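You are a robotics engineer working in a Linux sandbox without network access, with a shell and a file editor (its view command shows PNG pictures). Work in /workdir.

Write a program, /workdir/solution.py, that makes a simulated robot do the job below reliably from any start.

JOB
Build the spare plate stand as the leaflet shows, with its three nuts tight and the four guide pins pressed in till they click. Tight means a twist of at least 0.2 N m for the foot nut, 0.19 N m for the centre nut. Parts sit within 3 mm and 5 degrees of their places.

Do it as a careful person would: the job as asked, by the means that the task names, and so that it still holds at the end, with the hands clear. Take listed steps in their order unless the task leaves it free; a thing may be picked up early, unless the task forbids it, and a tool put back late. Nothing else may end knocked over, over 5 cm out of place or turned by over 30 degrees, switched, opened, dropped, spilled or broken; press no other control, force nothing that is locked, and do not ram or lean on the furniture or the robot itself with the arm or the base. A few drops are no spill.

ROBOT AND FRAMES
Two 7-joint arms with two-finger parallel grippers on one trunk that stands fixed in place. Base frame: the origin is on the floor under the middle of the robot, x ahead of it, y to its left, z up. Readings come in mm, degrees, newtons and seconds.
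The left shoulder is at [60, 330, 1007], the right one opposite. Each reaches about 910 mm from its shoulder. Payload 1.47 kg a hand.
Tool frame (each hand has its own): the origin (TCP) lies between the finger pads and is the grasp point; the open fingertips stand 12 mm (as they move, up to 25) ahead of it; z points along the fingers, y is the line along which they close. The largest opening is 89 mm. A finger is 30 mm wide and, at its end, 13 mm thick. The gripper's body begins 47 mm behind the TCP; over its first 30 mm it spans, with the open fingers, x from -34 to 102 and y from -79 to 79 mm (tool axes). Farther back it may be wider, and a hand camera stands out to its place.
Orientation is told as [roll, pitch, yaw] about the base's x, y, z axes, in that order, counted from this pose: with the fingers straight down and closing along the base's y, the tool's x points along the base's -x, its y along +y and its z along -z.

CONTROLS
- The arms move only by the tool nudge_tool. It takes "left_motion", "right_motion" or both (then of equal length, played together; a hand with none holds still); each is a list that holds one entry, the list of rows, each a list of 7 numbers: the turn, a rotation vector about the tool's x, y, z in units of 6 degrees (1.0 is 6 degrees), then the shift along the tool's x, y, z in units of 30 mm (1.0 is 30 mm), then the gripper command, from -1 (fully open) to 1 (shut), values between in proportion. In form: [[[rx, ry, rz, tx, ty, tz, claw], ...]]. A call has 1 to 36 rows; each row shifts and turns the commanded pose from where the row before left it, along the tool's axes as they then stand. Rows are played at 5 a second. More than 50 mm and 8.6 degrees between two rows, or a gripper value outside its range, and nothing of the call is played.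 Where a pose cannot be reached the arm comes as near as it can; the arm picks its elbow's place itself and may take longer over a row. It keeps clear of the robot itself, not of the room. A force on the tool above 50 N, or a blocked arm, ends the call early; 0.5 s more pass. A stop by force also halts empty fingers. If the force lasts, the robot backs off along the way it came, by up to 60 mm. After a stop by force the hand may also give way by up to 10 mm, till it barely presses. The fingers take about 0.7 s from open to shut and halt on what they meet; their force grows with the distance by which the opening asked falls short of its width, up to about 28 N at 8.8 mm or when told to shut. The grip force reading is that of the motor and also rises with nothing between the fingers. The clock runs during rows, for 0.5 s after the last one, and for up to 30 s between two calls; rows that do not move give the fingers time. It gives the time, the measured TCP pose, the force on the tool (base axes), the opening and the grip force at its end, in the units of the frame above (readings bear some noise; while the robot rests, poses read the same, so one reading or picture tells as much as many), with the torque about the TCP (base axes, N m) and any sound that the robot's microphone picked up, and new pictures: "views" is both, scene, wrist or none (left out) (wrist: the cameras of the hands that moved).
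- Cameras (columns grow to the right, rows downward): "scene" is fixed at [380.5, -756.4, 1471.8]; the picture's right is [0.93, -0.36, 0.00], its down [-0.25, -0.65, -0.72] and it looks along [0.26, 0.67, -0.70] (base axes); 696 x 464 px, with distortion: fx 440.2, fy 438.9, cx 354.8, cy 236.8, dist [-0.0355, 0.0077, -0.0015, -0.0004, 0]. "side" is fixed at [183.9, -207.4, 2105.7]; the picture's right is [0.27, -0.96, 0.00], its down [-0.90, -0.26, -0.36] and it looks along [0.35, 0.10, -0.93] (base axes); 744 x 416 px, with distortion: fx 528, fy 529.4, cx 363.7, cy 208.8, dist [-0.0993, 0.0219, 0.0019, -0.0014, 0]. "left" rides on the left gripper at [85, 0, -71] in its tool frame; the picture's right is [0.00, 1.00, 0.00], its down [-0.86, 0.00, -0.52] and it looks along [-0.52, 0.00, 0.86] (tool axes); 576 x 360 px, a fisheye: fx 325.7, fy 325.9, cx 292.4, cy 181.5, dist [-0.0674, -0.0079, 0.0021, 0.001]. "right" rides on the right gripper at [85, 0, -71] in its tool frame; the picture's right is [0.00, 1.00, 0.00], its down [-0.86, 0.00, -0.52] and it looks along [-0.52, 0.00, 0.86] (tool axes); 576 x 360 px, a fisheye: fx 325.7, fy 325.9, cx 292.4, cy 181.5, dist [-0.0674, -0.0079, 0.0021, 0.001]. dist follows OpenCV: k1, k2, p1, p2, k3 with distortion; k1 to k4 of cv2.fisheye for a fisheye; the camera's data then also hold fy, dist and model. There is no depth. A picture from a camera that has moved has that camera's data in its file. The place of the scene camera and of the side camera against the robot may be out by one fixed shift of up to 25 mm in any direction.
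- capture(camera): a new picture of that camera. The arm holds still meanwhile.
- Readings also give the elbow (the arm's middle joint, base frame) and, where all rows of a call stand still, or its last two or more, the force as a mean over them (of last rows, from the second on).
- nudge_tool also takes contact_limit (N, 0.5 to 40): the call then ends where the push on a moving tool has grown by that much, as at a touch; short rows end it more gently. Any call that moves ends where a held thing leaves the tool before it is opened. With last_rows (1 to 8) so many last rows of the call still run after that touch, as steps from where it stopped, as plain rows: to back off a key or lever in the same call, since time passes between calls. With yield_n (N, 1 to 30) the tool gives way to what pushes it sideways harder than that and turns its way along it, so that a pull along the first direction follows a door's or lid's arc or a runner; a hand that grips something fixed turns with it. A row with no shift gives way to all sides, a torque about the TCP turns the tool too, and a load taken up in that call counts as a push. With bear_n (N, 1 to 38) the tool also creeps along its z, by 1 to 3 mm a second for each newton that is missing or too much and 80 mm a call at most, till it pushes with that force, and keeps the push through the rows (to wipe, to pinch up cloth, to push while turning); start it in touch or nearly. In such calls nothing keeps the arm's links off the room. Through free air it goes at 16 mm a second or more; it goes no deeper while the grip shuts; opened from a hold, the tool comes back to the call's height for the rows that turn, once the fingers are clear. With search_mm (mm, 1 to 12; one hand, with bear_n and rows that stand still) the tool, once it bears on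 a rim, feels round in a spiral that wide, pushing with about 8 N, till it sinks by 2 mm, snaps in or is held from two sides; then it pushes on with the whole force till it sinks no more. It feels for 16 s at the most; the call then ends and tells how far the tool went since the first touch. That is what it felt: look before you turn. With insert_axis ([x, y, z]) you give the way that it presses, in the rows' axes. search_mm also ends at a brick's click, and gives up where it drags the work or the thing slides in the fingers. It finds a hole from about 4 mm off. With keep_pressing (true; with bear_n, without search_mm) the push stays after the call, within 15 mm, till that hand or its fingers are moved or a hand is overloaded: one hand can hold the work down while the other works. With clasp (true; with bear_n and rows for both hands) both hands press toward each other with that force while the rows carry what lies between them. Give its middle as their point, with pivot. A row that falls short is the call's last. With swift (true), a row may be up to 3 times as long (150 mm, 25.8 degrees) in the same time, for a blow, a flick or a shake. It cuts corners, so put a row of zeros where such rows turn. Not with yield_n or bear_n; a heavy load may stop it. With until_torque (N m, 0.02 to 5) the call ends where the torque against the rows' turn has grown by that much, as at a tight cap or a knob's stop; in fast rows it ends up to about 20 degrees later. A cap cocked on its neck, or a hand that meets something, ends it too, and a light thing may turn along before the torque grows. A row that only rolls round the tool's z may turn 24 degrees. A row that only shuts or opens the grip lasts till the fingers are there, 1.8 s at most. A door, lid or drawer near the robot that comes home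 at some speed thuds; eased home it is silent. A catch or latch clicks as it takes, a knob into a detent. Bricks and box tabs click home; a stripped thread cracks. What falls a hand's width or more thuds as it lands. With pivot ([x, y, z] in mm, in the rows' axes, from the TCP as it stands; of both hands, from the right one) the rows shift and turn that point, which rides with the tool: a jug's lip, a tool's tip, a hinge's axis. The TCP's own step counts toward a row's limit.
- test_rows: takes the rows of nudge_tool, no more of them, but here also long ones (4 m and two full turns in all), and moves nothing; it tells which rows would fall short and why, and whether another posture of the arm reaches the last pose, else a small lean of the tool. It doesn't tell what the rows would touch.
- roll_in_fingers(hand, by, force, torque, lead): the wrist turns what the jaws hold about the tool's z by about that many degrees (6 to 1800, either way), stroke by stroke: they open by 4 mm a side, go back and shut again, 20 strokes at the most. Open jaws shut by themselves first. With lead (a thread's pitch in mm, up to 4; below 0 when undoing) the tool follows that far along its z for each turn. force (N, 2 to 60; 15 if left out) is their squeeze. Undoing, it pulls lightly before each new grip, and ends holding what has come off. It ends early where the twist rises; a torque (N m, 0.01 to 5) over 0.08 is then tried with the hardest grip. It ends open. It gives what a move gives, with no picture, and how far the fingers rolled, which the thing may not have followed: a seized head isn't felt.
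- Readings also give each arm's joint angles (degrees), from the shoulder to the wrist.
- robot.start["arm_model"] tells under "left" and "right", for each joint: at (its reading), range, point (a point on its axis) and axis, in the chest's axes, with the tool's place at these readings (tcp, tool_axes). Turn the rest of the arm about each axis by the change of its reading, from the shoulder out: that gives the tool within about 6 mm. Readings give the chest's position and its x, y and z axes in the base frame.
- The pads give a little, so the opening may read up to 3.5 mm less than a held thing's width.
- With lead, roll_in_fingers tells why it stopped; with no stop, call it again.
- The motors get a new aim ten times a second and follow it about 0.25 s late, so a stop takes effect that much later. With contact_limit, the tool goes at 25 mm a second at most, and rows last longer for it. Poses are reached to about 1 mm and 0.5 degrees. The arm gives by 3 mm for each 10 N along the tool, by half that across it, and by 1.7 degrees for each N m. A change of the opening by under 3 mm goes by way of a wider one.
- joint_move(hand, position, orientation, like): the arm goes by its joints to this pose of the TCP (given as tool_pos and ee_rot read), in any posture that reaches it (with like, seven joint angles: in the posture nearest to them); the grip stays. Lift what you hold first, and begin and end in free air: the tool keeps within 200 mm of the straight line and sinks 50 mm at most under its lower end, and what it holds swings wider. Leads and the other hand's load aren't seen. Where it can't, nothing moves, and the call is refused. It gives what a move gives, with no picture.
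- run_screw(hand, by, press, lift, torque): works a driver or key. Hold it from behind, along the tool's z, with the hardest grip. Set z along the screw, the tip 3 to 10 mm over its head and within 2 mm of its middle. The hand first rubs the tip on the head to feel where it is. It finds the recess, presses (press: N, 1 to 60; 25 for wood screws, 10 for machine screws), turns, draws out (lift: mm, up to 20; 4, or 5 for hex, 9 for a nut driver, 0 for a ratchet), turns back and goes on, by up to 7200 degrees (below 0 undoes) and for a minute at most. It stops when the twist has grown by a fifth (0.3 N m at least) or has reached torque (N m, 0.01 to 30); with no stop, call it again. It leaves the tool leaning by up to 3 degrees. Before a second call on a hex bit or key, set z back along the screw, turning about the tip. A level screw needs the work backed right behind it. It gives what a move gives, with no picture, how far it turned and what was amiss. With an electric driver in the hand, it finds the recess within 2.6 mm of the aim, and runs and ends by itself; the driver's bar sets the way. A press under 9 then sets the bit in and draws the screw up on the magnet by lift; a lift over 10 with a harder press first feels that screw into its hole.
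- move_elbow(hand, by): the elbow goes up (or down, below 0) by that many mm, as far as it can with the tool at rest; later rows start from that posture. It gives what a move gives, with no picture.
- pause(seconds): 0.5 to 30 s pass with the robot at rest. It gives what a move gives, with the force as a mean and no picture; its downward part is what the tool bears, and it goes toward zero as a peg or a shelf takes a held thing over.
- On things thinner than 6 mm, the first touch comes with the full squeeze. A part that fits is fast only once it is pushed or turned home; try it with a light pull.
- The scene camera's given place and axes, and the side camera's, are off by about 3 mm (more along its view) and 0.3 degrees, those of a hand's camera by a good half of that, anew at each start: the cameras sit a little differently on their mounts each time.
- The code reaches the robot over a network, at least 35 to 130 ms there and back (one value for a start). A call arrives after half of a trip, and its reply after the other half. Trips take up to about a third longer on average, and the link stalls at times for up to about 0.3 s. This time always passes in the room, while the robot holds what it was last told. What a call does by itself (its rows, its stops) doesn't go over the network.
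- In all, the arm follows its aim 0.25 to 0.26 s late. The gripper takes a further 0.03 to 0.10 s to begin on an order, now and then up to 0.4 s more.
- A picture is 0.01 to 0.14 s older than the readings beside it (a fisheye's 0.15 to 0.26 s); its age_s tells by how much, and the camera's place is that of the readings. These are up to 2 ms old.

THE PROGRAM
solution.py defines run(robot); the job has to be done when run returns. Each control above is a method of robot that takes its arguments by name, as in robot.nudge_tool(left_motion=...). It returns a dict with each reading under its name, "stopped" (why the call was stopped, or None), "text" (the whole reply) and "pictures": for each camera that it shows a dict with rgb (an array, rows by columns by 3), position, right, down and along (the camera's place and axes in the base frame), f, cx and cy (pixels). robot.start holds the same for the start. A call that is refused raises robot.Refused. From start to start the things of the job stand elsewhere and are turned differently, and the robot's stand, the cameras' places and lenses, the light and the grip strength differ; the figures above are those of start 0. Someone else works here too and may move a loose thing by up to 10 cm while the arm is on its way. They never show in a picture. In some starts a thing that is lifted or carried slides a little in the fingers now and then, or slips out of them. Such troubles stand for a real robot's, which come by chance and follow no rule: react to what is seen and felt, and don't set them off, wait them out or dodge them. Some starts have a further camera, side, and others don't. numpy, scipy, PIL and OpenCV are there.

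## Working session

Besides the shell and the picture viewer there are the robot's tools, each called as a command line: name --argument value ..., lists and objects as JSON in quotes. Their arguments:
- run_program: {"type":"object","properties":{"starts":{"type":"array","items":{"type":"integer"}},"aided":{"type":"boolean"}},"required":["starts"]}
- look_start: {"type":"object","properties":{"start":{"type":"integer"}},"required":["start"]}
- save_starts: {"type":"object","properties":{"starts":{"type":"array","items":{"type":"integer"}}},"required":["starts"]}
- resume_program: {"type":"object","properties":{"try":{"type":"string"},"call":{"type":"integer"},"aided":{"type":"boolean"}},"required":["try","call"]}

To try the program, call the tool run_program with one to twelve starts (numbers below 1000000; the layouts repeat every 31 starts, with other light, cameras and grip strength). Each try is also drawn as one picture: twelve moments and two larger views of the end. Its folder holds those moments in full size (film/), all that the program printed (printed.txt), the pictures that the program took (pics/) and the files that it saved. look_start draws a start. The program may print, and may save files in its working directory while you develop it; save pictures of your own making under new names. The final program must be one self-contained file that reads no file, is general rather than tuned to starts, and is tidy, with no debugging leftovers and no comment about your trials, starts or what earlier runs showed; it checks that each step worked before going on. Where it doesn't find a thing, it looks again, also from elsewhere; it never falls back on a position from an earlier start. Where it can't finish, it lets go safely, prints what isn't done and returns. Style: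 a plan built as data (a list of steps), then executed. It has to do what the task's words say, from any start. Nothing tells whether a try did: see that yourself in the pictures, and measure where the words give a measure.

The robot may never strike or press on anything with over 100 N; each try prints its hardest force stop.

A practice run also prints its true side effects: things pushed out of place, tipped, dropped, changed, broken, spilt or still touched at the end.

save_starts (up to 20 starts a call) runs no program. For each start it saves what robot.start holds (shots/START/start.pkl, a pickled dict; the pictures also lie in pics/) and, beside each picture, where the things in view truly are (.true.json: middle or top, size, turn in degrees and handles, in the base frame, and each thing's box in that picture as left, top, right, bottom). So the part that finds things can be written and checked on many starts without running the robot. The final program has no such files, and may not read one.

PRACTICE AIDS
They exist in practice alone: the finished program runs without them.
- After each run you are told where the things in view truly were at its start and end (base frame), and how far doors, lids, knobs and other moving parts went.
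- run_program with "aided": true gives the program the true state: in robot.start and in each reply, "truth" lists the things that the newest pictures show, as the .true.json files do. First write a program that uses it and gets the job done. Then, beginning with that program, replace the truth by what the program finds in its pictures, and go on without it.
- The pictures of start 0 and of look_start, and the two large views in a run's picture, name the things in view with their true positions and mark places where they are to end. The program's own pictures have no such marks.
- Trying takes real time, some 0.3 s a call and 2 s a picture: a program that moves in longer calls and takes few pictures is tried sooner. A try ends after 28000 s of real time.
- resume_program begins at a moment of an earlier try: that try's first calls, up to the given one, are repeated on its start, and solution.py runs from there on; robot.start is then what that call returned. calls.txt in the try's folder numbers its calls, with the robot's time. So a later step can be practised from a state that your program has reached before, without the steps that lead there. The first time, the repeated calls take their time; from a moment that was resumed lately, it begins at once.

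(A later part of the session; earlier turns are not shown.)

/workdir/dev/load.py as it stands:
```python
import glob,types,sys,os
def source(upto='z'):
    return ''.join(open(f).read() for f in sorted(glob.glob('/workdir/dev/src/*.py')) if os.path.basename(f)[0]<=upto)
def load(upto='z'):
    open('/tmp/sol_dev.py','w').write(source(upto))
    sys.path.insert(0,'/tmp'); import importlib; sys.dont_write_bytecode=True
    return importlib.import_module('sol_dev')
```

run_program --starts '[131,136,109,122,128,119,107,110,112,114,117,126]' --aided true

```text
start 131: the program ran to its end; ended at 0 s after 0 calls; force stops 0; side effects: none; picture: runs/036_start131/film.png
truly, at the start (base frame, mm): stand column middle [735.0, 328.0, 808.0], turned -22.0 degrees; stand slide middle [681.0, 152.0, 785.0], turned 162.0 degrees; nest carrier middle [566.0, -251.0, 760.0], turned -100.0 degrees; nest rail middle [546.0, 296.0, 748.0], turned 105.0 degrees; nest rail middle [845.0, 67.0, 748.0], turned -83.0 degrees; foot nut middle [585.0, 136.0, 748.0], turned -124.0 degrees; foot nut middle [479.0, 39.0, 748.0], turned -113.0 degrees; centre nut middle [772.0, -6.0, 746.0], turned -19.0 degrees; guide pin middle [543.0, -505.0, 759.0], turned -38.0 degrees; guide pin middle [503.0, -424.0, 759.0], turned 132.0 degrees; guide pin middle [707.0, -186.0, 759.0], turned -91.0 degrees; guide pin middle [487.0, -479.0, 759.0], turned -85.0 degrees; stand base middle [580.0, -25.0, 757.0], turned -90.0 degrees; wooden rest middle [566.0, -251.0, 746.0], turned -100.0 degrees; parts holder middle [580.0, -430.0, 748.0], turned -90.0 degrees
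truly, at the end (base frame, mm): stand column middle [735.0, 328.0, 808.0], turned -22.0 degrees; stand slide middle [681.0, 152.0, 785.0], turned 162.0 degrees; nest carrier middle [566.0, -251.0, 760.0], turned -100.0 degrees; nest rail middle [546.0, 296.0, 748.0], turned 105.0 degrees; nest rail middle [845.0, 67.0, 748.0], turned -83.0 degrees; foot nut middle [585.0, 136.0, 748.0], turned -124.0 degrees; foot nut middle [479.0, 39.0, 748.0], turned -113.0 degrees; centre nut middle [772.0, -6.0, 746.0], turned -19.0 degrees; guide pin middle [543.0, -505.0, 759.0], turned -38.0 degrees; guide pin middle [503.0, -424.0, 759.0], turned 132.0 degrees; guide pin middle [707.0, -186.0, 759.0], turned -91.0 degrees; guide pin middle [487.0, -479.0, 759.0], turned -85.0 degrees; stand base middle [580.0, -25.0, 757.0], turned -90.0 degrees; wooden rest middle [566.0, -251.0, 746.0], turned -100.0 degrees; parts holder middle [580.0, -430.0, 748.0], turned -90.0 degrees
mpt(*step):
           ~~~~~~~~~~~^^^^^^^
  File "solution.py", line 2160, in attempt
    ok = _attempt(self, title, *a)
  File "solution.py", line 2130, in attempt
    return _attempt(self, title, guarded, *details)
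  File "solution.py", line 2130, in attempt
    return _attempt(self, title, guarded, *details)
  File "solution.py", line 2130, in attempt
    return _attempt(self, title, guarded, *details)
  [Previous line repeated 991 more times]
RecursionError: maximum recursion depth exceeded

END call 0 t 0 real 0 cpu 2

start 136: the program ran to its end; ended at 0 s after 0 calls; force stops 0; side effects: none; picture: runs/036_start136/film.png
truly, at the start (base frame, mm): stand column middle [799.0, 261.0, 808.0], turned -5.0 degrees; stand slide middle [576.0, 161.0, 785.0], turned 87.0 degrees; nest carrier middle [596.0, -239.0, 760.0], turned 85.0 degrees; nest rail middle [471.0, 282.0, 748.0], turned 85.0 degrees; nest rail middle [608.0, 283.0, 748.0], turned -76.0 degrees; foot nut middle [745.0, 132.0, 748.0], turned 73.0 degrees; foot nut middle [688.0, 29.0, 748.0], turned -108.0 degrees; centre nut middle [837.0, 1.0, 746.0], turned 28.0 degrees; guide pin middle [499.0, -226.0, 759.0], turned 5.0 degrees; guide pin middle [602.0, -349.0, 759.0], turned -136.0 degrees; guide pin middle [495.0, -475.0, 759.0], turned 38.0 degrees; guide pin middle [697.0, -214.0, 759.0], turned 66.0 degrees; wooden rest middle [570.0, -258.0, 746.0], turned -98.0 degrees; stand base middle [580.0, -25.0, 757.0], turned -90.0 degrees; parts holder middle [580.0, -430.0, 748.0], turned -90.0 degrees
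truly, at the end (base frame, mm): stand column middle [799.0, 261.0, 808.0], turned -5.0 degrees; stand slide middle [576.0, 161.0, 785.0], turned 87.0 degrees; nest carrier middle [596.0, -239.0, 760.0], turned 85.0 degrees; nest rail middle [471.0, 282.0, 748.0], turned 85.0 degrees; nest rail middle [608.0, 283.0, 748.0], turned -76.0 degrees; foot nut middle [745.0, 132.0, 748.0], turned 73.0 degrees; foot nut middle [688.0, 29.0, 748.0], turned -108.0 degrees; centre nut middle [837.0, 1.0, 746.0], turned 28.0 degrees; guide pin middle [499.0, -226.0, 759.0], turned 5.0 degrees; guide pin middle [602.0, -349.0, 759.0], turned -136.0 degrees; guide pin middle [495.0, -475.0, 759.0], turned 38.0 degrees; guide pin middle [697.0, -214.0, 759.0], turned 66.0 degrees; wooden rest middle [570.0, -258.0, 746.0], turned -98.0 degrees; stand base middle [580.0, -25.0, 757.0], turned -90.0 degrees; parts holder middle [580.0, -430.0, 748.0], turned -90.0 degrees
mpt(*step):
           ~~~~~~~~~~~^^^^^^^
  File "solution.py", line 2160, in attempt
    ok = _attempt(self, title, *a)
  File "solution.py", line 2130, in attempt
    return _attempt(self, title, guarded, *details)
  File "solution.py", line 2130, in attempt
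    return _attempt(self, title, guarded, *details)
  File "solution.py", line 2130, in attempt
    return _attempt(self, title, guarded, *details)
  [Previous line repeated 991 more times]
RecursionError: maximum recursion depth exceeded

END call 0 t 0 real 0 cpu 2

start 109: the program ran to its end; ended at 0 s after 0 calls; force stops 0; side effects: none; picture: runs/036_start109/film.png
truly, at the start (base frame, mm): stand column middle [675.0, 238.0, 808.0], turned -3.0 degrees; stand slide middle [716.0, 26.0, 785.0], turned -11.0 degrees; nest carrier middle [557.0, -340.0, 760.0], turned -89.0 degrees; nest rail middle [545.0, 306.0, 748.0], turned -177.0 degrees; nest rail middle [542.0, 117.0, 748.0], turned 96.0 degrees; foot nut middle [634.0, 109.0, 748.0], turned -36.0 degrees; foot nut middle [653.0, -331.0, 748.0], turned -68.0 degrees; centre nut middle [830.0, -41.0, 746.0], turned 35.0 degrees; guide pin middle [479.0, -230.0, 759.0], turned -74.0 degrees; guide pin middle [561.0, -644.0, 759.0], turned -49.0 degrees; guide pin middle [662.0, -506.0, 759.0], turned 44.0 degrees; guide pin middle [481.0, -475.0, 759.0], turned 72.0 degrees; stand base middle [580.0, -125.0, 757.0], turned -90.0 degrees; wooden rest middle [557.0, -340.0, 746.0], turned -89.0 degrees
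truly, at the end (base frame, mm): stand column middle [675.0, 238.0, 808.0], turned -3.0 degrees; stand slide middle [716.0, 26.0, 785.0], turned -11.0 degrees; nest carrier middle [557.0, -340.0, 760.0], turned -89.0 degrees; nest rail middle [545.0, 306.0, 748.0], turned -177.0 degrees; nest rail middle [542.0, 117.0, 748.0], turned 96.0 degrees; foot nut middle [634.0, 109.0, 748.0], turned -36.0 degrees; foot nut middle [653.0, -331.0, 748.0], turned -68.0 degrees; centre nut middle [830.0, -41.0, 746.0], turned 35.0 degrees; guide pin middle [479.0, -230.0, 759.0], turned -74.0 degrees; guide pin middle [561.0, -644.0, 759.0], turned -49.0 degrees; guide pin middle [662.0, -506.0, 759.0], turned 44.0 degrees; guide pin middle [481.0, -475.0, 759.0], turned 72.0 degrees; stand base middle [580.0, -125.0, 757.0], turned -90.0 degrees; wooden rest middle [557.0, -340.0, 746.0], turned -89.0 degrees
mpt(*step):
           ~~~~~~~~~~~^^^^^^^
  File "solution.py", line 2160, in attempt
    ok = _attempt(self, title, *a)
  File "solution.py", line 2130, in attempt
    return _attempt(self, title, guarded, *details)
  File "solution.py", line 2130, in attempt
    return _attempt(self, title, guarded, *details)
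  File "solution.py", line 2130, in attempt
    return _attempt(self, title, guarded, *details)
  [Previous line repeated 991 more times]
RecursionError: maximum recursion depth exceeded

END call 0 t 0 real 0 cpu 2

start 122: the program ran to its end; ended at 0 s after 0 calls; force stops 0; side effects: none; picture: runs/036_start122/film.png
truly, at the start (base frame, mm): stand column middle [767.0, 215.0, 808.0], turned -90.0 degrees; stand slide middle [673.0, 156.0, 785.0], turned 80.0 degrees; nest carrier middle [570.0, -258.0, 760.0], turned 123.0 degrees; nest rail middle [579.0, 380.0, 748.0], turned -122.0 degrees; nest rail middle [861.0, 112.0, 748.0], turned -118.0 degrees; foot nut middle [772.0, 7.0, 748.0], turned 133.0 degrees; foot nut middle [654.0, 301.0, 748.0], turned 36.0 degrees; centre nut middle [613.0, 140.0, 746.0], turned 178.0 degrees; guide pin middle [538.0, -383.0, 759.0], turned -82.0 degrees; guide pin middle [730.0, -411.0, 759.0], turned -82.0 degrees; guide pin middle [694.0, -218.0, 759.0], turned -64.0 degrees; guide pin middle [663.0, -513.0, 759.0], turned 51.0 degrees; wooden rest middle [580.0, -244.0, 746.0], turned -85.0 degrees; stand base middle [630.0, -25.0, 757.0], turned -90.0 degrees
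truly, at the end (base frame, mm): stand column middle [767.0, 215.0, 808.0], turned -90.0 degrees; stand slide middle [673.0, 156.0, 785.0], turned 80.0 degrees; nest carrier middle [570.0, -258.0, 760.0], turned 123.0 degrees; nest rail middle [579.0, 380.0, 748.0], turned -122.0 degrees; nest rail middle [861.0, 112.0, 748.0], turned -118.0 degrees; foot nut middle [772.0, 7.0, 748.0], turned 133.0 degrees; foot nut middle [654.0, 301.0, 748.0], turned 36.0 degrees; centre nut middle [613.0, 140.0, 746.0], turned 178.0 degrees; guide pin middle [538.0, -383.0, 759.0], turned -82.0 degrees; guide pin middle [730.0, -411.0, 759.0], turned -82.0 degrees; guide pin middle [694.0, -218.0, 759.0], turned -64.0 degrees; guide pin middle [663.0, -513.0, 759.0], turned 51.0 degrees; wooden rest middle [580.0, -244.0, 746.0], turned -85.0 degrees; stand base middle [630.0, -25.0, 757.0], turned -90.0 degrees
mpt(*step):
           ~~~~~~~~~~~^^^^^^^
  File "solution.py", line 2160, in attempt
    ok = _attempt(self, title, *a)
  File "solution.py", line 2130, in attempt
    return _attempt(self, title, guarded, *details)
  File "solution.py", line 2130, in attempt
    return _attempt(self, title, guarded, *details)
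  File "solution.py", line 2130, in attempt
    return _attempt(self, title, guarded, *details)
  [Previous line repeated 991 more times]
RecursionError: maximum recursion depth exceeded

END call 0 t 0 real 0 cpu 2

start 128: the program ran to its end; ended at 0 s after 0 calls; force stops 0; side effects: none; picture: runs/036_start128/film.png
truly, at the start (base frame, mm): stand column middle [747.0, 236.0, 808.0], turned -88.0 degrees; stand slide middle [917.0, 187.0, 785.0], turned 44.0 degrees; nest carrier middle [660.0, -248.0, 757.0], turned 146.0 degrees; nest rail middle [533.0, 250.0, 748.0], turned 103.0 degrees; nest rail middle [629.0, 227.0, 748.0], turned -145.0 degrees; foot nut middle [574.0, 148.0, 748.0], turned -177.0 degrees; foot nut middle [856.0, 20.0, 748.0], turned 143.0 degrees; centre nut middle [744.0, -440.0, 746.0], turned 120.0 degrees; guide pin middle [716.0, -515.0, 759.0], turned 43.0 degrees; guide pin middle [533.0, -136.0, 759.0], turned 54.0 degrees; guide pin middle [548.0, -413.0, 759.0], turned -16.0 degrees; guide pin middle [623.0, -527.0, 759.0], turned -151.0 degrees; stand base middle [630.0, -25.0, 757.0], turned -90.0 degrees; wooden rest middle [605.0, -251.0, 746.0], turned -105.0 degrees
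truly, at the end (base frame, mm): stand column middle [747.0, 236.0, 808.0], turned -88.0 degrees; stand slide middle [917.0, 187.0, 785.0], turned 44.0 degrees; nest carrier middle [660.0, -248.0, 757.0], turned 146.0 degrees; nest rail middle [533.0, 250.0, 748.0], turned 103.0 degrees; nest rail middle [629.0, 227.0, 748.0], turned -145.0 degrees; foot nut middle [574.0, 148.0, 748.0], turned -177.0 degrees; foot nut middle [856.0, 20.0, 748.0], turned 143.0 degrees; centre nut middle [744.0, -440.0, 746.0], turned 120.0 degrees; guide pin middle [716.0, -515.0, 759.0], turned 43.0 degrees; guide pin middle [533.0, -136.0, 759.0], turned 54.0 degrees; guide pin middle [548.0, -413.0, 759.0], turned -16.0 degrees; guide pin middle [623.0, -527.0, 759.0], turned -151.0 degrees; stand base middle [630.0, -25.0, 757.0], turned -90.0 degrees; wooden rest middle [605.0, -251.0, 746.0], turned -105.0 degrees
mpt(*step):
           ~~~~~~~~~~~^^^^^^^
  File "solution.py", line 2160, in attempt
    ok = _attempt(self, title, *a)
  File "solution.py", line 2130, in attempt
    return _attempt(self, title, guarded, *details)
  File "solution.py", line 2130, in attempt
    return _attempt(self, title, guarded, *details)
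  File "solution.py", line 2130, in attempt
    return _attempt(self, title, guarded, *details)
  [Previous line repeated 991 more times]
RecursionError: maximum recursion depth exceeded

END call 0 t 0 real 0 cpu 2

start 119: the program ran to its end; ended at 0 s after 0 calls; force stops 0; side effects: none; picture: runs/036_start119/film.png
truly, at the start (base frame, mm): stand column middle [844.0, 35.0, 808.0], turned -149.0 degrees; stand slide middle [582.0, 78.0, 785.0], turned 90.0 degrees; nest carrier middle [679.0, -369.0, 756.0], turned -20.0 degrees; nest rail middle [760.0, 194.0, 748.0], turned -97.0 degrees; nest rail middle [622.0, 260.0, 748.0], turned -61.0 degrees; foot nut middle [816.0, -159.0, 748.0], turned 101.0 degrees; foot nut middle [658.0, 106.0, 748.0], turned -56.0 degrees; centre nut middle [535.0, -119.0, 746.0], turned -97.0 degrees; guide pin middle [697.0, -572.0, 759.0], turned 170.0 degrees; guide pin middle [529.0, -470.0, 759.0], turned -67.0 degrees; guide pin middle [590.0, -611.0, 759.0], turned -149.0 degrees; guide pin middle [547.0, -346.0, 759.0], turned -166.0 degrees; wooden rest middle [616.0, -381.0, 746.0], turned -92.0 degrees; stand base middle [630.0, -125.0, 757.0], turned -90.0 degrees; parts holder middle [630.0, -530.0, 748.0], turned -90.0 degrees
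truly, at the end (base frame, mm): stand column middle [844.0, 35.0, 808.0], turned -149.0 degrees; stand slide middle [582.0, 78.0, 785.0], turned 90.0 degrees; nest carrier middle [679.0, -369.0, 756.0], turned -20.0 degrees; nest rail middle [760.0, 194.0, 748.0], turned -97.0 degrees; nest rail middle [622.0, 260.0, 748.0], turned -61.0 degrees; foot nut middle [816.0, -159.0, 748.0], turned 101.0 degrees; foot nut middle [658.0, 106.0, 748.0], turned -56.0 degrees; centre nut middle [535.0, -119.0, 746.0], turned -97.0 degrees; guide pin middle [697.0, -572.0, 759.0], turned 170.0 degrees; guide pin middle [529.0, -470.0, 759.0], turned -67.0 degrees; guide pin middle [590.0, -611.0, 759.0], turned -149.0 degrees; guide pin middle [547.0, -346.0, 759.0], turned -166.0 degrees; wooden rest middle [616.0, -381.0, 746.0], turned -92.0 degrees; stand base middle [630.0, -125.0, 757.0], turned -90.0 degrees; parts holder middle [630.0, -530.0, 748.0], turned -90.0 degrees
mpt(*step):
           ~~~~~~~~~~~^^^^^^^
  File "solution.py", line 2160, in attempt
    ok = _attempt(self, title, *a)
  File "solution.py", line 2130, in attempt
    return _attempt(self, title, guarded, *details)
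  File "solution.py", line 2130, in attempt
    return _attempt(self, title, guarded, *details)
  File "solution.py", line 2130, in attempt
    return _attempt(self, title, guarded, *details)
  [Previous line repeated 991 more times]
RecursionError: maximum recursion depth exceeded

END call 0 t 0 real 0 cpu 2

start 107: the program ran to its end; ended at 0 s after 0 calls; force stops 0; side effects: none; picture: runs/036_start107/film.png
truly, at the start (base frame, mm): stand column middle [734.0, 87.0, 808.0], turned -4.0 degrees; stand slide middle [574.0, 202.0, 785.0], turned 108.0 degrees; nest carrier middle [495.0, -324.0, 760.0], turned -85.0 degrees; nest rail middle [431.0, 143.0, 748.0], turned 106.0 degrees; nest rail middle [678.0, 340.0, 748.0], turned -2.0 degrees; foot nut middle [599.0, -306.0, 748.0], turned 14.0 degrees; foot nut middle [791.0, 197.0, 748.0], turned -79.0 degrees; centre nut middle [523.0, 102.0, 746.0], turned -154.0 degrees; guide pin middle [456.0, -539.0, 759.0], turned -127.0 degrees; guide pin middle [608.0, -468.0, 759.0], turned 89.0 degrees; guide pin middle [439.0, -199.0, 759.0], turned 62.0 degrees; guide pin middle [612.0, -378.0, 759.0], turned -98.0 degrees; wooden rest middle [495.0, -324.0, 746.0], turned -85.0 degrees; stand base middle [530.0, -75.0, 757.0], turned -90.0 degrees; parts holder middle [530.0, -480.0, 748.0], turned -90.0 degrees; tin lid middle [430.0, 538.0, 757.0], turned -90.0 degrees
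truly, at the end (base frame, mm): stand column middle [734.0, 87.0, 808.0], turned -4.0 degrees; stand slide middle [574.0, 202.0, 785.0], turned 108.0 degrees; nest carrier middle [495.0, -324.0, 760.0], turned -85.0 degrees; nest rail middle [431.0, 143.0, 748.0], turned 106.0 degrees; nest rail middle [678.0, 340.0, 748.0], turned -2.0 degrees; foot nut middle [599.0, -306.0, 748.0], turned 14.0 degrees; foot nut middle [791.0, 197.0, 748.0], turned -79.0 degrees; centre nut middle [523.0, 102.0, 746.0], turned -154.0 degrees; guide pin middle [456.0, -539.0, 759.0], turned -127.0 degrees; guide pin middle [608.0, -468.0, 759.0], turned 89.0 degrees; guide pin middle [439.0, -199.0, 759.0], turned 62.0 degrees; guide pin middle [612.0, -378.0, 759.0], turned -98.0 degrees; wooden rest middle [495.0, -324.0, 746.0], turned -85.0 degrees; stand base middle [530.0, -75.0, 757.0], turned -90.0 degrees; parts holder middle [530.0, -480.0, 748.0], turned -90.0 degrees; tin lid middle [430.0, 538.0, 757.0], turned -90.0 degrees
mpt(*step):
           ~~~~~~~~~~~^^^^^^^
  File "solution.py", line 2160, in attempt
    ok = _attempt(self, title, *a)
  File "solution.py", line 2130, in attempt
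    return _attempt(self, title, guarded, *details)
  File "solution.py", line 2130, in attempt
    return _attempt(self, title, guarded, *details)
  File "solution.py", line 2130, in attempt
    return _attempt(self, title, guarded, *details)
  [Previous line repeated 991 more times]
RecursionError: maximum recursion depth exceeded

END call 0 t 0 real 0 cpu 2

start 110: the program ran to its end; ended at 0 s after 0 calls; force stops 0; side effects: none; picture: runs/036_start110/film.png
truly, at the start (base frame, mm): stand column middle [777.0, 324.0, 808.0], turned -136.0 degrees; stand slide middle [687.0, 129.0, 785.0], turned 36.0 degrees; nest carrier middle [506.0, -195.0, 760.0], turned -106.0 degrees; nest rail middle [523.0, 348.0, 748.0], turned 8.0 degrees; nest rail middle [533.0, 229.0, 748.0], turned 54.0 degrees; foot nut middle [633.0, 403.0, 748.0], turned 148.0 degrees; foot nut middle [635.0, -136.0, 748.0], turned -129.0 degrees; centre nut middle [762.0, 45.0, 746.0], turned 72.0 degrees; guide pin middle [454.0, -370.0, 759.0], turned 90.0 degrees; guide pin middle [430.0, -463.0, 759.0], turned 6.0 degrees; guide pin middle [436.0, -319.0, 759.0], turned 19.0 degrees; guide pin middle [613.0, -232.0, 759.0], turned -95.0 degrees; wooden rest middle [506.0, -195.0, 746.0], turned -106.0 degrees; stand base middle [530.0, 25.0, 757.0], turned -90.0 degrees; parts holder middle [530.0, -380.0, 748.0], turned -90.0 degrees; leaflet middle [783.0, -253.0, 873.0], turned -90.0 degrees
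truly, at the end (base frame, mm): stand column middle [777.0, 324.0, 808.0], turned -136.0 degrees; stand slide middle [687.0, 129.0, 785.0], turned 36.0 degrees; nest carrier middle [506.0, -195.0, 760.0], turned -106.0 degrees; nest rail middle [523.0, 348.0, 748.0], turned 8.0 degrees; nest rail middle [533.0, 229.0, 748.0], turned 54.0 degrees; foot nut middle [633.0, 403.0, 748.0], turned 148.0 degrees; foot nut middle [635.0, -136.0, 748.0], turned -129.0 degrees; centre nut middle [762.0, 45.0, 746.0], turned 72.0 degrees; guide pin middle [454.0, -370.0, 759.0], turned 90.0 degrees; guide pin middle [430.0, -463.0, 759.0], turned 6.0 degrees; guide pin middle [436.0, -319.0, 759.0], turned 19.0 degrees; guide pin middle [613.0, -232.0, 759.0], turned -95.0 degrees; wooden rest middle [506.0, -195.0, 746.0], turned -106.0 degrees; stand base middle [530.0, 25.0, 757.0], turned -90.0 degrees; parts holder middle [530.0, -380.0, 748.0], turned -90.0 degrees; leaflet middle [783.0, -253.0, 873.0], turned -90.0 degrees
mpt(*step):
           ~~~~~~~~~~~^^^^^^^
  File "solution.py", line 2160, in attempt
    ok = _attempt(self, title, *a)
  File "solution.py", line 2130, in attempt
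    return _attempt(self, title, guarded, *details)
  File "solution.py", line 2130, in attempt
    return _attempt(self, title, guarded, *details)
  File "solution.py", line 2130, in attempt
    return _attempt(self, title, guarded, *details)
  [Previous line repeated 991 more times]
RecursionError: maximum recursion depth exceeded

END call 0 t 0 real 0 cpu 2

start 112: the program ran to its end; ended at 0 s after 0 calls; force stops 0; side effects: none; picture: runs/036_start112/film.png
truly, at the start (base frame, mm): stand column middle [715.0, 173.0, 808.0], turned -81.0 degrees; stand slide middle [491.0, 119.0, 785.0], turned -143.0 degrees; nest carrier middle [456.0, -315.0, 760.0], turned -95.0 degrees; nest rail middle [539.0, 300.0, 748.0], turned 167.0 degrees; nest rail middle [445.0, 280.0, 748.0], turned 95.0 degrees; foot nut middle [416.0, -124.0, 748.0], turned -93.0 degrees; foot nut middle [743.0, -49.0, 748.0], turned -16.0 degrees; centre nut middle [554.0, -231.0, 746.0], turned 95.0 degrees; guide pin middle [626.0, -536.0, 759.0], turned 177.0 degrees; guide pin middle [623.0, -467.0, 759.0], turned 162.0 degrees; guide pin middle [615.0, -357.0, 759.0], turned 77.0 degrees; guide pin middle [632.0, -259.0, 759.0], turned 26.0 degrees; leaflet middle [768.0, -326.0, 873.0], turned -90.0 degrees; wooden rest middle [485.0, -290.0, 746.0], turned -91.0 degrees; stand base middle [530.0, -75.0, 757.0], turned -90.0 degrees; parts holder middle [530.0, -480.0, 748.0], turned -90.0 degrees
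truly, at the end (base frame, mm): stand column middle [715.0, 173.0, 808.0], turned -81.0 degrees; stand slide middle [491.0, 119.0, 785.0], turned -143.0 degrees; nest carrier middle [456.0, -315.0, 760.0], turned -95.0 degrees; nest rail middle [539.0, 300.0, 748.0], turned 167.0 degrees; nest rail middle [445.0, 280.0, 748.0], turned 95.0 degrees; foot nut middle [416.0, -124.0, 748.0], turned -93.0 degrees; foot nut middle [743.0, -49.0, 748.0], turned -16.0 degrees; centre nut middle [554.0, -231.0, 746.0], turned 95.0 degrees; guide pin middle [626.0, -536.0, 759.0], turned 177.0 degrees; guide pin middle [623.0, -467.0, 759.0], turned 162.0 degrees; guide pin middle [615.0, -357.0, 759.0], turned 77.0 degrees; guide pin middle [632.0, -259.0, 759.0], turned 26.0 degrees; leaflet middle [768.0, -326.0, 873.0], turned -90.0 degrees; wooden rest middle [485.0, -290.0, 746.0], turned -91.0 degrees; stand base middle [530.0, -75.0, 757.0], turned -90.0 degrees; parts holder middle [530.0, -480.0, 748.0], turned -90.0 degrees
mpt(*step):
           ~~~~~~~~~~~^^^^^^^
  File "solution.py", line 2160, in attempt
    ok = _attempt(self, title, *a)
  File "solution.py", line 2130, in attempt
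    return _attempt(self, title, guarded, *details)
  File "solution.py", line 2130, in attempt
    return _attempt(self, title, guarded, *details)
  File "solution.py", line 2130, in attempt
    return _attempt(self, title, guarded, *details)
  [Previous line repeated 991 more times]
RecursionError: maximum recursion depth exceeded

END call 0 t 0 real 0 cpu 1

start 114: the program ran to its end; ended at 0 s after 0 calls; force stops 0; side effects: none; picture: runs/036_start114/film.png
truly, at the start (base frame, mm): stand column middle [703.0, 82.0, 808.0], turned -170.0 degrees; stand slide middle [695.0, -73.0, 785.0], turned 37.0 degrees; nest carrier middle [491.0, -377.0, 760.0], turned -83.0 degrees; nest rail middle [524.0, 161.0, 748.0], turned 83.0 degrees; nest rail middle [683.0, 246.0, 748.0], turned -110.0 degrees; foot nut middle [480.0, 59.0, 748.0], turned 70.0 degrees; foot nut middle [422.0, -240.0, 748.0], turned -88.0 degrees; centre nut middle [636.0, 9.0, 746.0], turned 3.0 degrees; guide pin middle [435.0, -198.0, 759.0], turned -143.0 degrees; guide pin middle [599.0, -419.0, 759.0], turned -117.0 degrees; guide pin middle [520.0, -606.0, 759.0], turned -122.0 degrees; guide pin middle [622.0, -276.0, 759.0], turned 156.0 degrees; wooden rest middle [491.0, -377.0, 746.0], turned -83.0 degrees; stand base middle [530.0, -125.0, 757.0], turned -90.0 degrees; parts holder middle [530.0, -530.0, 748.0], turned -90.0 degrees; tin lid middle [430.0, 488.0, 757.0], turned -90.0 degrees
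truly, at the end (base frame, mm): stand column middle [703.0, 82.0, 808.0], turned -170.0 degrees; stand slide middle [695.0, -73.0, 785.0], turned 37.0 degrees; nest carrier middle [491.0, -377.0, 760.0], turned -83.0 degrees; nest rail middle [524.0, 161.0, 748.0], turned 83.0 degrees; nest rail middle [683.0, 246.0, 748.0], turned -110.0 degrees; foot nut middle [480.0, 59.0, 748.0], turned 70.0 degrees; foot nut middle [422.0, -240.0, 748.0], turned -88.0 degrees; centre nut middle [636.0, 9.0, 746.0], turned 3.0 degrees; guide pin middle [435.0, -198.0, 759.0], turned -143.0 degrees; guide pin middle [599.0, -419.0, 759.0], turned -117.0 degrees; guide pin middle [520.0, -606.0, 759.0], turned -122.0 degrees; guide pin middle [622.0, -276.0, 759.0], turned 156.0 degrees; wooden rest middle [491.0, -377.0, 746.0], turned -83.0 degrees; stand base middle [530.0, -125.0, 757.0], turned -90.0 degrees; parts holder middle [530.0, -530.0, 748.0], turned -90.0 degrees; tin lid middle [430.0, 488.0, 757.0], turned -90.0 degrees
mpt(*step):
           ~~~~~~~~~~~^^^^^^^
  File "solution.py", line 2160, in attempt
    ok = _attempt(self, title, *a)
  File "solution.py", line 2130, in attempt
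    return _attempt(self, title, guarded, *details)
  File "solution.py", line 2130, in attempt
    return _attempt(self, title, guarded, *details)
  File "solution.py", line 2130, in attempt
    return _attempt(self, title, guarded, *details)
  [Previous line repeated 991 more times]
RecursionError: maximum recursion depth exceeded

END call 0 t 0 real 0 cpu 2

start 117: the program ran to its end; ended at 0 s after 0 calls; force stops 0; side effects: none; picture: runs/036_start117/film.png
truly, at the start (base frame, mm): stand column middle [721.0, 280.0, 808.0], turned -74.0 degrees; stand slide middle [876.0, 123.0, 785.0], turned -155.0 degrees; nest carrier middle [599.0, -275.0, 760.0], turned -86.0 degrees; nest rail middle [552.0, 382.0, 748.0], turned -49.0 degrees; nest rail middle [642.0, 400.0, 748.0], turned -92.0 degrees; foot nut middle [736.0, -139.0, 748.0], turned -67.0 degrees; foot nut middle [566.0, 174.0, 748.0], turned 23.0 degrees; centre nut middle [761.0, 104.0, 746.0], turned -63.0 degrees; guide pin middle [703.0, -442.0, 759.0], turned -24.0 degrees; guide pin middle [709.0, -296.0, 759.0], turned 4.0 degrees; guide pin middle [592.0, -515.0, 759.0], turned 149.0 degrees; guide pin middle [733.0, -181.0, 759.0], turned 84.0 degrees; parts holder middle [630.0, -430.0, 748.0], turned -90.0 degrees
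truly, at the end (base frame, mm): stand column middle [721.0, 280.0, 808.0], turned -74.0 degrees; stand slide middle [876.0, 123.0, 785.0], turned -155.0 degrees; nest carrier middle [599.0, -275.0, 760.0], turned -86.0 degrees; nest rail middle [552.0, 382.0, 748.0], turned -49.0 degrees; nest rail middle [642.0, 400.0, 748.0], turned -92.0 degrees; foot nut middle [736.0, -139.0, 748.0], turned -67.0 degrees; foot nut middle [566.0, 174.0, 748.0], turned 23.0 degrees; centre nut middle [761.0, 104.0, 746.0], turned -63.0 degrees; guide pin middle [703.0, -442.0, 759.0], turned -24.0 degrees; guide pin middle [709.0, -296.0, 759.0], turned 4.0 degrees; guide pin middle [592.0, -515.0, 759.0], turned 149.0 degrees; guide pin middle [733.0, -181.0, 759.0], turned 84.0 degrees; parts holder middle [630.0, -430.0, 748.0], turned -90.0 degrees
mpt(*step):
           ~~~~~~~~~~~^^^^^^^
  File "solution.py", line 2160, in attempt
    ok = _attempt(self, title, *a)
  File "solution.py", line 2130, in attempt
    return _attempt(self, title, guarded, *details)
  File "solution.py", line 2130, in attempt
    return _attempt(self, title, guarded, *details)
  File "solution.py", line 2130, in attempt
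    return _attempt(self, title, guarded, *details)
  [Previous line repeated 991 more times]
RecursionError: maximum recursion depth exceeded

END call 0 t 0 real 0 cpu 1

start 126: the program ran to its end; ended at 0 s after 0 calls; force stops 0; side effects: none; picture: runs/036_start126/film.png
truly, at the start (base frame, mm): stand column middle [775.0, 385.0, 808.0], turned 82.0 degrees; stand slide middle [612.0, 322.0, 785.0], turned 55.0 degrees; nest carrier middle [557.0, -149.0, 760.0], turned -90.0 degrees; nest rail middle [555.0, 502.0, 748.0], turned -123.0 degrees; nest rail middle [694.0, 463.0, 748.0], turned -82.0 degrees; foot nut middle [637.0, 240.0, 748.0], turned -89.0 degrees; foot nut middle [806.0, 199.0, 748.0], turned -106.0 degrees; centre nut middle [533.0, 120.0, 746.0], turned 67.0 degrees; guide pin middle [725.0, -211.0, 759.0], turned -171.0 degrees; guide pin middle [729.0, -403.0, 759.0], turned -52.0 degrees; guide pin middle [692.0, -230.0, 759.0], turned -114.0 degrees; guide pin middle [679.0, -109.0, 759.0], turned 175.0 degrees; wooden rest middle [590.0, -159.0, 746.0], turned -72.0 degrees
truly, at the end (base frame, mm): stand column middle [775.0, 385.0, 808.0], turned 82.0 degrees; stand slide middle [612.0, 322.0, 785.0], turned 55.0 degrees; nest carrier middle [557.0, -149.0, 760.0], turned -90.0 degrees; nest rail middle [555.0, 502.0, 748.0], turned -123.0 degrees; nest rail middle [694.0, 463.0, 748.0], turned -82.0 degrees; foot nut middle [637.0, 240.0, 748.0], turned -89.0 degrees; foot nut middle [806.0, 199.0, 748.0], turned -106.0 degrees; centre nut middle [533.0, 120.0, 746.0], turned 67.0 degrees; guide pin middle [725.0, -211.0, 759.0], turned -171.0 degrees; guide pin middle [729.0, -403.0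, 759.0], turned -52.0 degrees; guide pin middle [692.0, -230.0, 759.0], turned -114.0 degrees; guide pin middle [679.0, -109.0, 759.0], turned 175.0 degrees; wooden rest middle [590.0, -159.0, 746.0], turned -72.0 degrees
mpt(*step):
           ~~~~~~~~~~~^^^^^^^
  File "solution.py", line 2160, in attempt
    ok = _attempt(self, title, *a)
  File "solution.py", line 2130, in attempt
    return _attempt(self, title, guarded, *details)
  File "solution.py", line 2130, in attempt
    return _attempt(self, title, guarded, *details)
  File "solution.py", line 2130, in attempt
    return _attempt(self, title, guarded, *details)
  [Previous line repeated 991 more times]
RecursionError: maximum recursion depth exceeded

END call 0 t 0 real 0 cpu 2
```

```bash
cd /workdir && cat dev/x7.py && cat dev/debug.py && cat dev/mk.py && wc -l dev/src/*
```

```text
# dev: drop parts on purpose to test recovery
import random
ATTEMPTS = 5
DROPS = {'column': 1, 'foot nut': 1, 'slide': 1, 'carrier': 1, 'centre nut': 1, 'rail': 2, 'guide pin': 2}
_travel = Job.travel
def travel(self, pose, opening=0.0):
    name = self.load and self.load.kind.name
    if DROPS.get(name) and self.move.purpose == 'fit' and sys._getframe(1).f_code.co_name == 'set_in' and (name, id(DEV.get('seat'))) not in DEV.setdefault('dropped', set()):
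        DROPS[name] -= 1
        if name in ('column', 'slide', 'carrier') and round(float(self.arm.pose[:3, 3].sum()) * 10) % 2: return _travel(self, pose, opening)
        pass; DEV['dropped'].add((name, id(DEV.get('seat'))))
        arm = self.arm; riding = fingers(arm.width) + self.load.kind.solids.at(inv(self.grasp))
        path = route(arm.hand, arm.pose, pose, riding, self.bench.obstacles(self.load), self.bench.pits())
        rnd = random.Random(round(float(arm.pose[:3, 3].sum()) * 10)); k = rnd.randint(1, max(1, min(11, len(path) - 4)))
        path = path[:k + 3]; wide = arm.width + 5
        arm.play(path, [0] * k + [wide] * (len(path) - k)); arm.opening = 0
        print('   injected drop', name, 'row', k, arm.pose[:3, 3].round())
        raise Trouble('the part slipped out (injected)')
    _travel(self, pose, opening)
Job.travel = travel
_fit = Job.set_in
def set_in(self, seat):
    DEV['seat'] = seat
    _fit(self, seat)
Job.set_in = set_in
_attempt = Job.attempt
def attempt(self, title, *a):
    ok = _attempt(self, title, *a)
    if not ok and not any(w in title for w in ('column', 'slide', 'carrier', 'find')):
        print('   FAILED', title)
        try: self.recover()
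        except Trouble: pass
        return True
    return ok
Job.attempt = attempt


# ======== dev only
import pickle, time, base64, zlib, traceback, sys
np.set_printoptions(precision=2, suppress=True, linewidth=200)
LOG = []
DEV = dict(calls=CALL0, job=None, t=0, truth={})
def note(*a):
    print(f"  [{DEV['calls']} {DEV['t']:.0f}]", *[np.round(x, 2) if isinstance(x, (float, np.ndarray)) else x for x in a], flush=True)
def six(P):
    return np.r_[P[:3, 3], Rotation.from_matrix(P[:3, :3]).as_euler('xyz', degrees=True)]
class Spy:
    def __init__(s, robot): s.r = robot; s.start = robot.start; s.Refused = robot.Refused
    def __getattr__(s, name):
        def call(**k):
            r = getattr(s.r, name)(**k); DEV['calls'] += 1; DEV['t'] = r.get('time', DEV['t']) or DEV['t']
            h = 'left' if 'left_motion' in k else 'right' if 'right_motion' in k else k.get('hand') or (DEV['job'].arm.hand if DEV['job'].arm else 'left')
            if name == 'capture':
                DEV['pic'] = r['pictures'][k['camera']]; DEV['truth'] = r.get('truth')
            else:
                extra = [l[:160] for l in r['text'].split('\n') if l and not l.startswith(('left_', 'right_', 'time', 'chest', 'left joints', 'right joints', 'stopped in', 'stops so far'))]
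                opts = {a: b for a, b in k.items() if 'motion' not in a and a not in ('hand', 'like', 'position', 'orientation')}
                n = len(k[h + '_motion'][0]) if name == 'nudge_tool' else ''
                msg = f"{name[:5]} {h[0]}{n} {opts or ''} {r[h + '_tool_pos']} {r[h + '_ee_rot']} F{r[h + '_ft_force']} T{r[h + '_torque']} w{r[h + '_gripper_width']} {r[h + '_finger_force']} J{[round(j) for j in r[h + '_joint angles'][:3]]} {(r['stopped'] or '').replace('stopped in ', 'STOP ').replace(' hand', '').replace('the force on the tool changed by as much as was asked', 'contact').replace('; the commanded pose is now the measured one', '')[:170]} {extra or ''}"
                CALLS.write(f"{DEV['calls']} {DEV['t']} {msg}\n"); CALLS.flush()
            return r
        return call
CALLS = open('trace.txt', 'w')
_print = print
def print(*a, **k):
    k.pop('flush', None); _print(*a, **k, file=CALLS); CALLS.flush()
    if not (a and str(a[0]).startswith('  [')): _print(*a, **k)
_look = Arm.look
def look(self):
    v = _look(self); j = DEV['job']
    LOG.append(dict(call=DEV['calls'], hand=self.hand, pic=DEV['pic'], pose=self.pose, width=self.width, mount=self.mount, offset=self.offset, truth=DEV['truth'], by=sys._getframe(1).f_code.co_name,
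                    things=[(t.kind.name, t.pose.copy(), t.loose, t is j.load) for t in j.bench.things]))
    return v
Arm.look = look
_refine = refine
def refine(kind, pose, views, *a, **k):
    P, s = _refine(kind, pose, views, *a, **k)
    who = sys._getframe(1).f_code.co_name; who2 = sys._getframe(2).f_code.co_name
    if who2 not in ('discover', 'best_match') and who != 'track_stand' and who != 'see_load' and who2 != 'see_load':
        ref = k.get('pivot', frame(pose[:3, 3])); ref = frame(pose[:3, 3]) @ np.block([[ref[:3, :3], np.zeros((3, 1))], [np.zeros((1, 3)), np.ones((1, 1))]])
        note('fit', who2, who, kind.name, six(P), 'change', six(inv(ref) @ P @ inv(pose) @ ref), 'sup', float(s))
        if LOG: LOG[-1].setdefault('fits', []).append((kind.name, pose.copy(), P.copy(), s, who))
    return P, s
_see = Job.see_load
def see_load(self, view):
    guess = self.arm.pose @ inv(self.usual_grasp); ref = frame(guess[:3, 3], tool_angles(self.arm.pose)[0]); s = -1.0
    try:
        return _see(self, view)
    finally:
        P = self.load.pose; s = DEV['support']
        tr = [(t['centre'], t['yaw'], t['tilt']) for t in DEV['truth'] or [] if t['name'].split()[-1] == self.load.kind.name.split()[-1] and norm(np.array(t['centre']) - apply(P, (0, 0, self.load.kind.height / 2))) < 45]
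        note('load', self.load.kind.name, 'change', six(inv(ref) @ P @ inv(guess) @ ref), 'sup', float(s), 'mid', apply(P, (0, 0, self.load.kind.height / 2)), *tr)
        LOG[-1].setdefault('fits', []).append((self.load.kind.name, guess.copy(), P.copy(), s, 'load'))
Job.see_load = see_load
_plan_move = plan_move
def plan_move(*a, **k):
    t = time.process_time(); m = _plan_move(*a, **k)
    if m: note('plan', m.purpose, m.hand, m.thing.kind.name, six(m.thing.pose), 'lean', tool_angles(m.grip.pose)[1], 'cost', float(m.cost), 'goal', m.goal[:3, 3], 'cpu', time.process_time() - t)
    return m
_discover = Bench.discover
def discover(self, views, kinds, *a, **k):
    t = time.process_time(); found = _discover(self, views, kinds, *a, **k)
    note('discover', sys._getframe(1).f_code.co_name, len(views), [k.name for k in kinds] if len(kinds) < 5 else '', '->', *[f'{f.kind.name} {six(f.pose).round(0)}' for f in found if len(kinds) < 5], 'cpu', time.process_time() - t)
    return found
Bench.discover = discover
KINDS = {k.name: k for k in globals().values() if isinstance(k, Kind)}
def seats(): return list({id(d): d for st in FULL_PLAN for d in st[2:] if isinstance(d, Seat)}.values())
def freeze(job):
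    b = job.bench
    return dict(things=[(t.kind.name, t.pose, t.loose) for t in b.things], room=(b.room.poses, b.room.halves, b.room.rounds), xs=b.xs, ys=b.ys,
                seated={(s.kind.name, s.place): b.things.index(t) for s, t in job.seated.items() if t in b.things}, arm=job.arm and job.arm.hand,
                arms={h: (a.opening, a.mount, a.offset) for h, a in job.arms.items()}, fast=[(s.kind.name, s.place) for s in job.fast], last={k.name: v for k, v in b.last_seen.items()})
def thaw(job, d):
    b = job.bench; b.things = [Thing(KINDS[n], p, l) for n, p, l in d['things']]; b.room = Solids(*d['room']); b.xs, b.ys = d['xs'], d['ys']
    job.seated = {s: b.things[d['seated'][s.kind.name, s.place]] for s in seats() if (s.kind.name, s.place) in d['seated']}
    job.arm = job.arms.get(d['arm'], job.arm); job.fast = {s for s in seats() if (s.kind.name, s.place) in d.get('fast', [])}; b.last_seen = {KINDS[k]: v for k, v in d.get('last', {}).items()}
    for h, a in job.arms.items(): a.opening, a.mount, a.offset = d['arms'][h]
FULL_PLAN = list(PLAN); STATES = {}
def wrapped(i, title, action):
    def f(job, *d):
        print(f"STEP {i} call {DEV['calls']} t {DEV['t']:.0f} real {time.time() - T0:.0f} {title}", flush=True) if VERBOSE else note(f'STEP {i} {title}')
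        STATES.setdefault(i, (DEV['calls'], freeze(job))); pickle.dump(STATES, open('states.pkl', 'wb'))
        action(job, *d)
        if i == 1:
            for t in job.bench.things: note(t.kind.name, six(t.pose))
            note('mounts', *[np.r_[six(a.mount), a.offset] for a in job.arms.values()])
    return f
PLAN = [(st[0], wrapped(i, st[0], st[1]), *st[2:]) for i, st in enumerate(PLAN) if i not in SKIP and FIRST <= i < (LAST or 99)]
_init = Job.__init__
def init(self, robot):
    _init(self, robot); DEV['job'] = self
    if STATE: thaw(self, pickle.loads(zlib.decompress(base64.b64decode(STATE))))
Job.__init__ = init
_run = run
def run(robot):
    global T0
    T0 = time.time()
    try:
        (EXPERIMENT if 'EXPERIMENT' in globals() else _run)(Spy(robot))
    except Exception:
        print(traceback.format_exc()[-500:])
    print(f"END call {DEV['calls']} t {DEV['t']:.0f} real {time.time() - T0:.0f} cpu {time.process_time():.0f}")
    try: STATES['end'] = (DEV['calls'], freeze(DEV['job'])); pickle.dump(STATES, open('states.pkl', 'wb'))
    except Exception: pass
    for e in LOG: e['pic'] = dict(e['pic'], rgb=cv2.imencode('.png', np.asarray(e['pic']['rgb'], np.uint8))[1])
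    pickle.dump(LOG, open('views.pkl', 'wb'))
_attempt = Job.attempt
def attempt(self, title, action, *details):
    def guarded(job, *d):
        try: action(job, *d)
        except Trouble: raise
        except Exception: print('EXC', traceback.format_exc()[-700:]); raise
    return _attempt(self, title, guarded, *details)
Job.attempt = attempt
# usage: mk.py [final] | [from=RUN:STEP] [last=N] [exp=file] [quiet]
import sys,pickle,base64,zlib
sys.path.insert(0,'/workdir/dev')
from load import source
a=dict(x.split('=') if '=' in x else (x,1) for x in sys.argv[1:])
s=source()
if 'final' not in a:
    first,state,call=0,'',0
    if 'from' in a:
        run,step=a['from'].split(':'); step=step if step=='end' else int(step)
        call,d=pickle.load(open(f'/workdir/runs/{run}/states.pkl','rb'))[step]; first=int(a.get('first',0 if step=='end' else step))
        if 'forget' in a:
            i=[n for n,p,l in d['things']].index(a['forget']); d['things'].pop(i); d['seated']={k:v-(v>i) for k,v in d['seated'].items()}; d['last'][a['forget']]=__import__('numpy').array(eval(a['at'])+(740.,))
        call=int(a.get('call',call)); d['arm']=a.get('arm',d['arm'])
        state=base64.b64encode(zlib.compress(pickle.dumps(d))).decode(); print('resume',run,'call',call)
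    s+=f"\n\nSKIP=[{a.get('skip','')}]\nFIRST,LAST,CALL0,STATE,VERBOSE={first},{a.get('last')},{call},'{state}',{'quiet' not in a}\n"+open('/workdir/dev/debug.py').read()
    if 'exp' in a: s+=open(a['exp']).read()
if 'final' in a: s=''.join(l for l in s.splitlines(True) if not l.strip().startswith(('note(','DEV[')))
open('/workdir/solution.py','w').write(s); compile(s,'solution.py','exec')
   204 dev/src/a_geometry.py
   108 dev/src/b_parts.py
   248 dev/src/c_vision.py
   226 dev/src/d_arm.py
   233 dev/src/e_bench.py
   395 dev/src/f_planner.py
   594 dev/src/g_job.py
  2008 total
```

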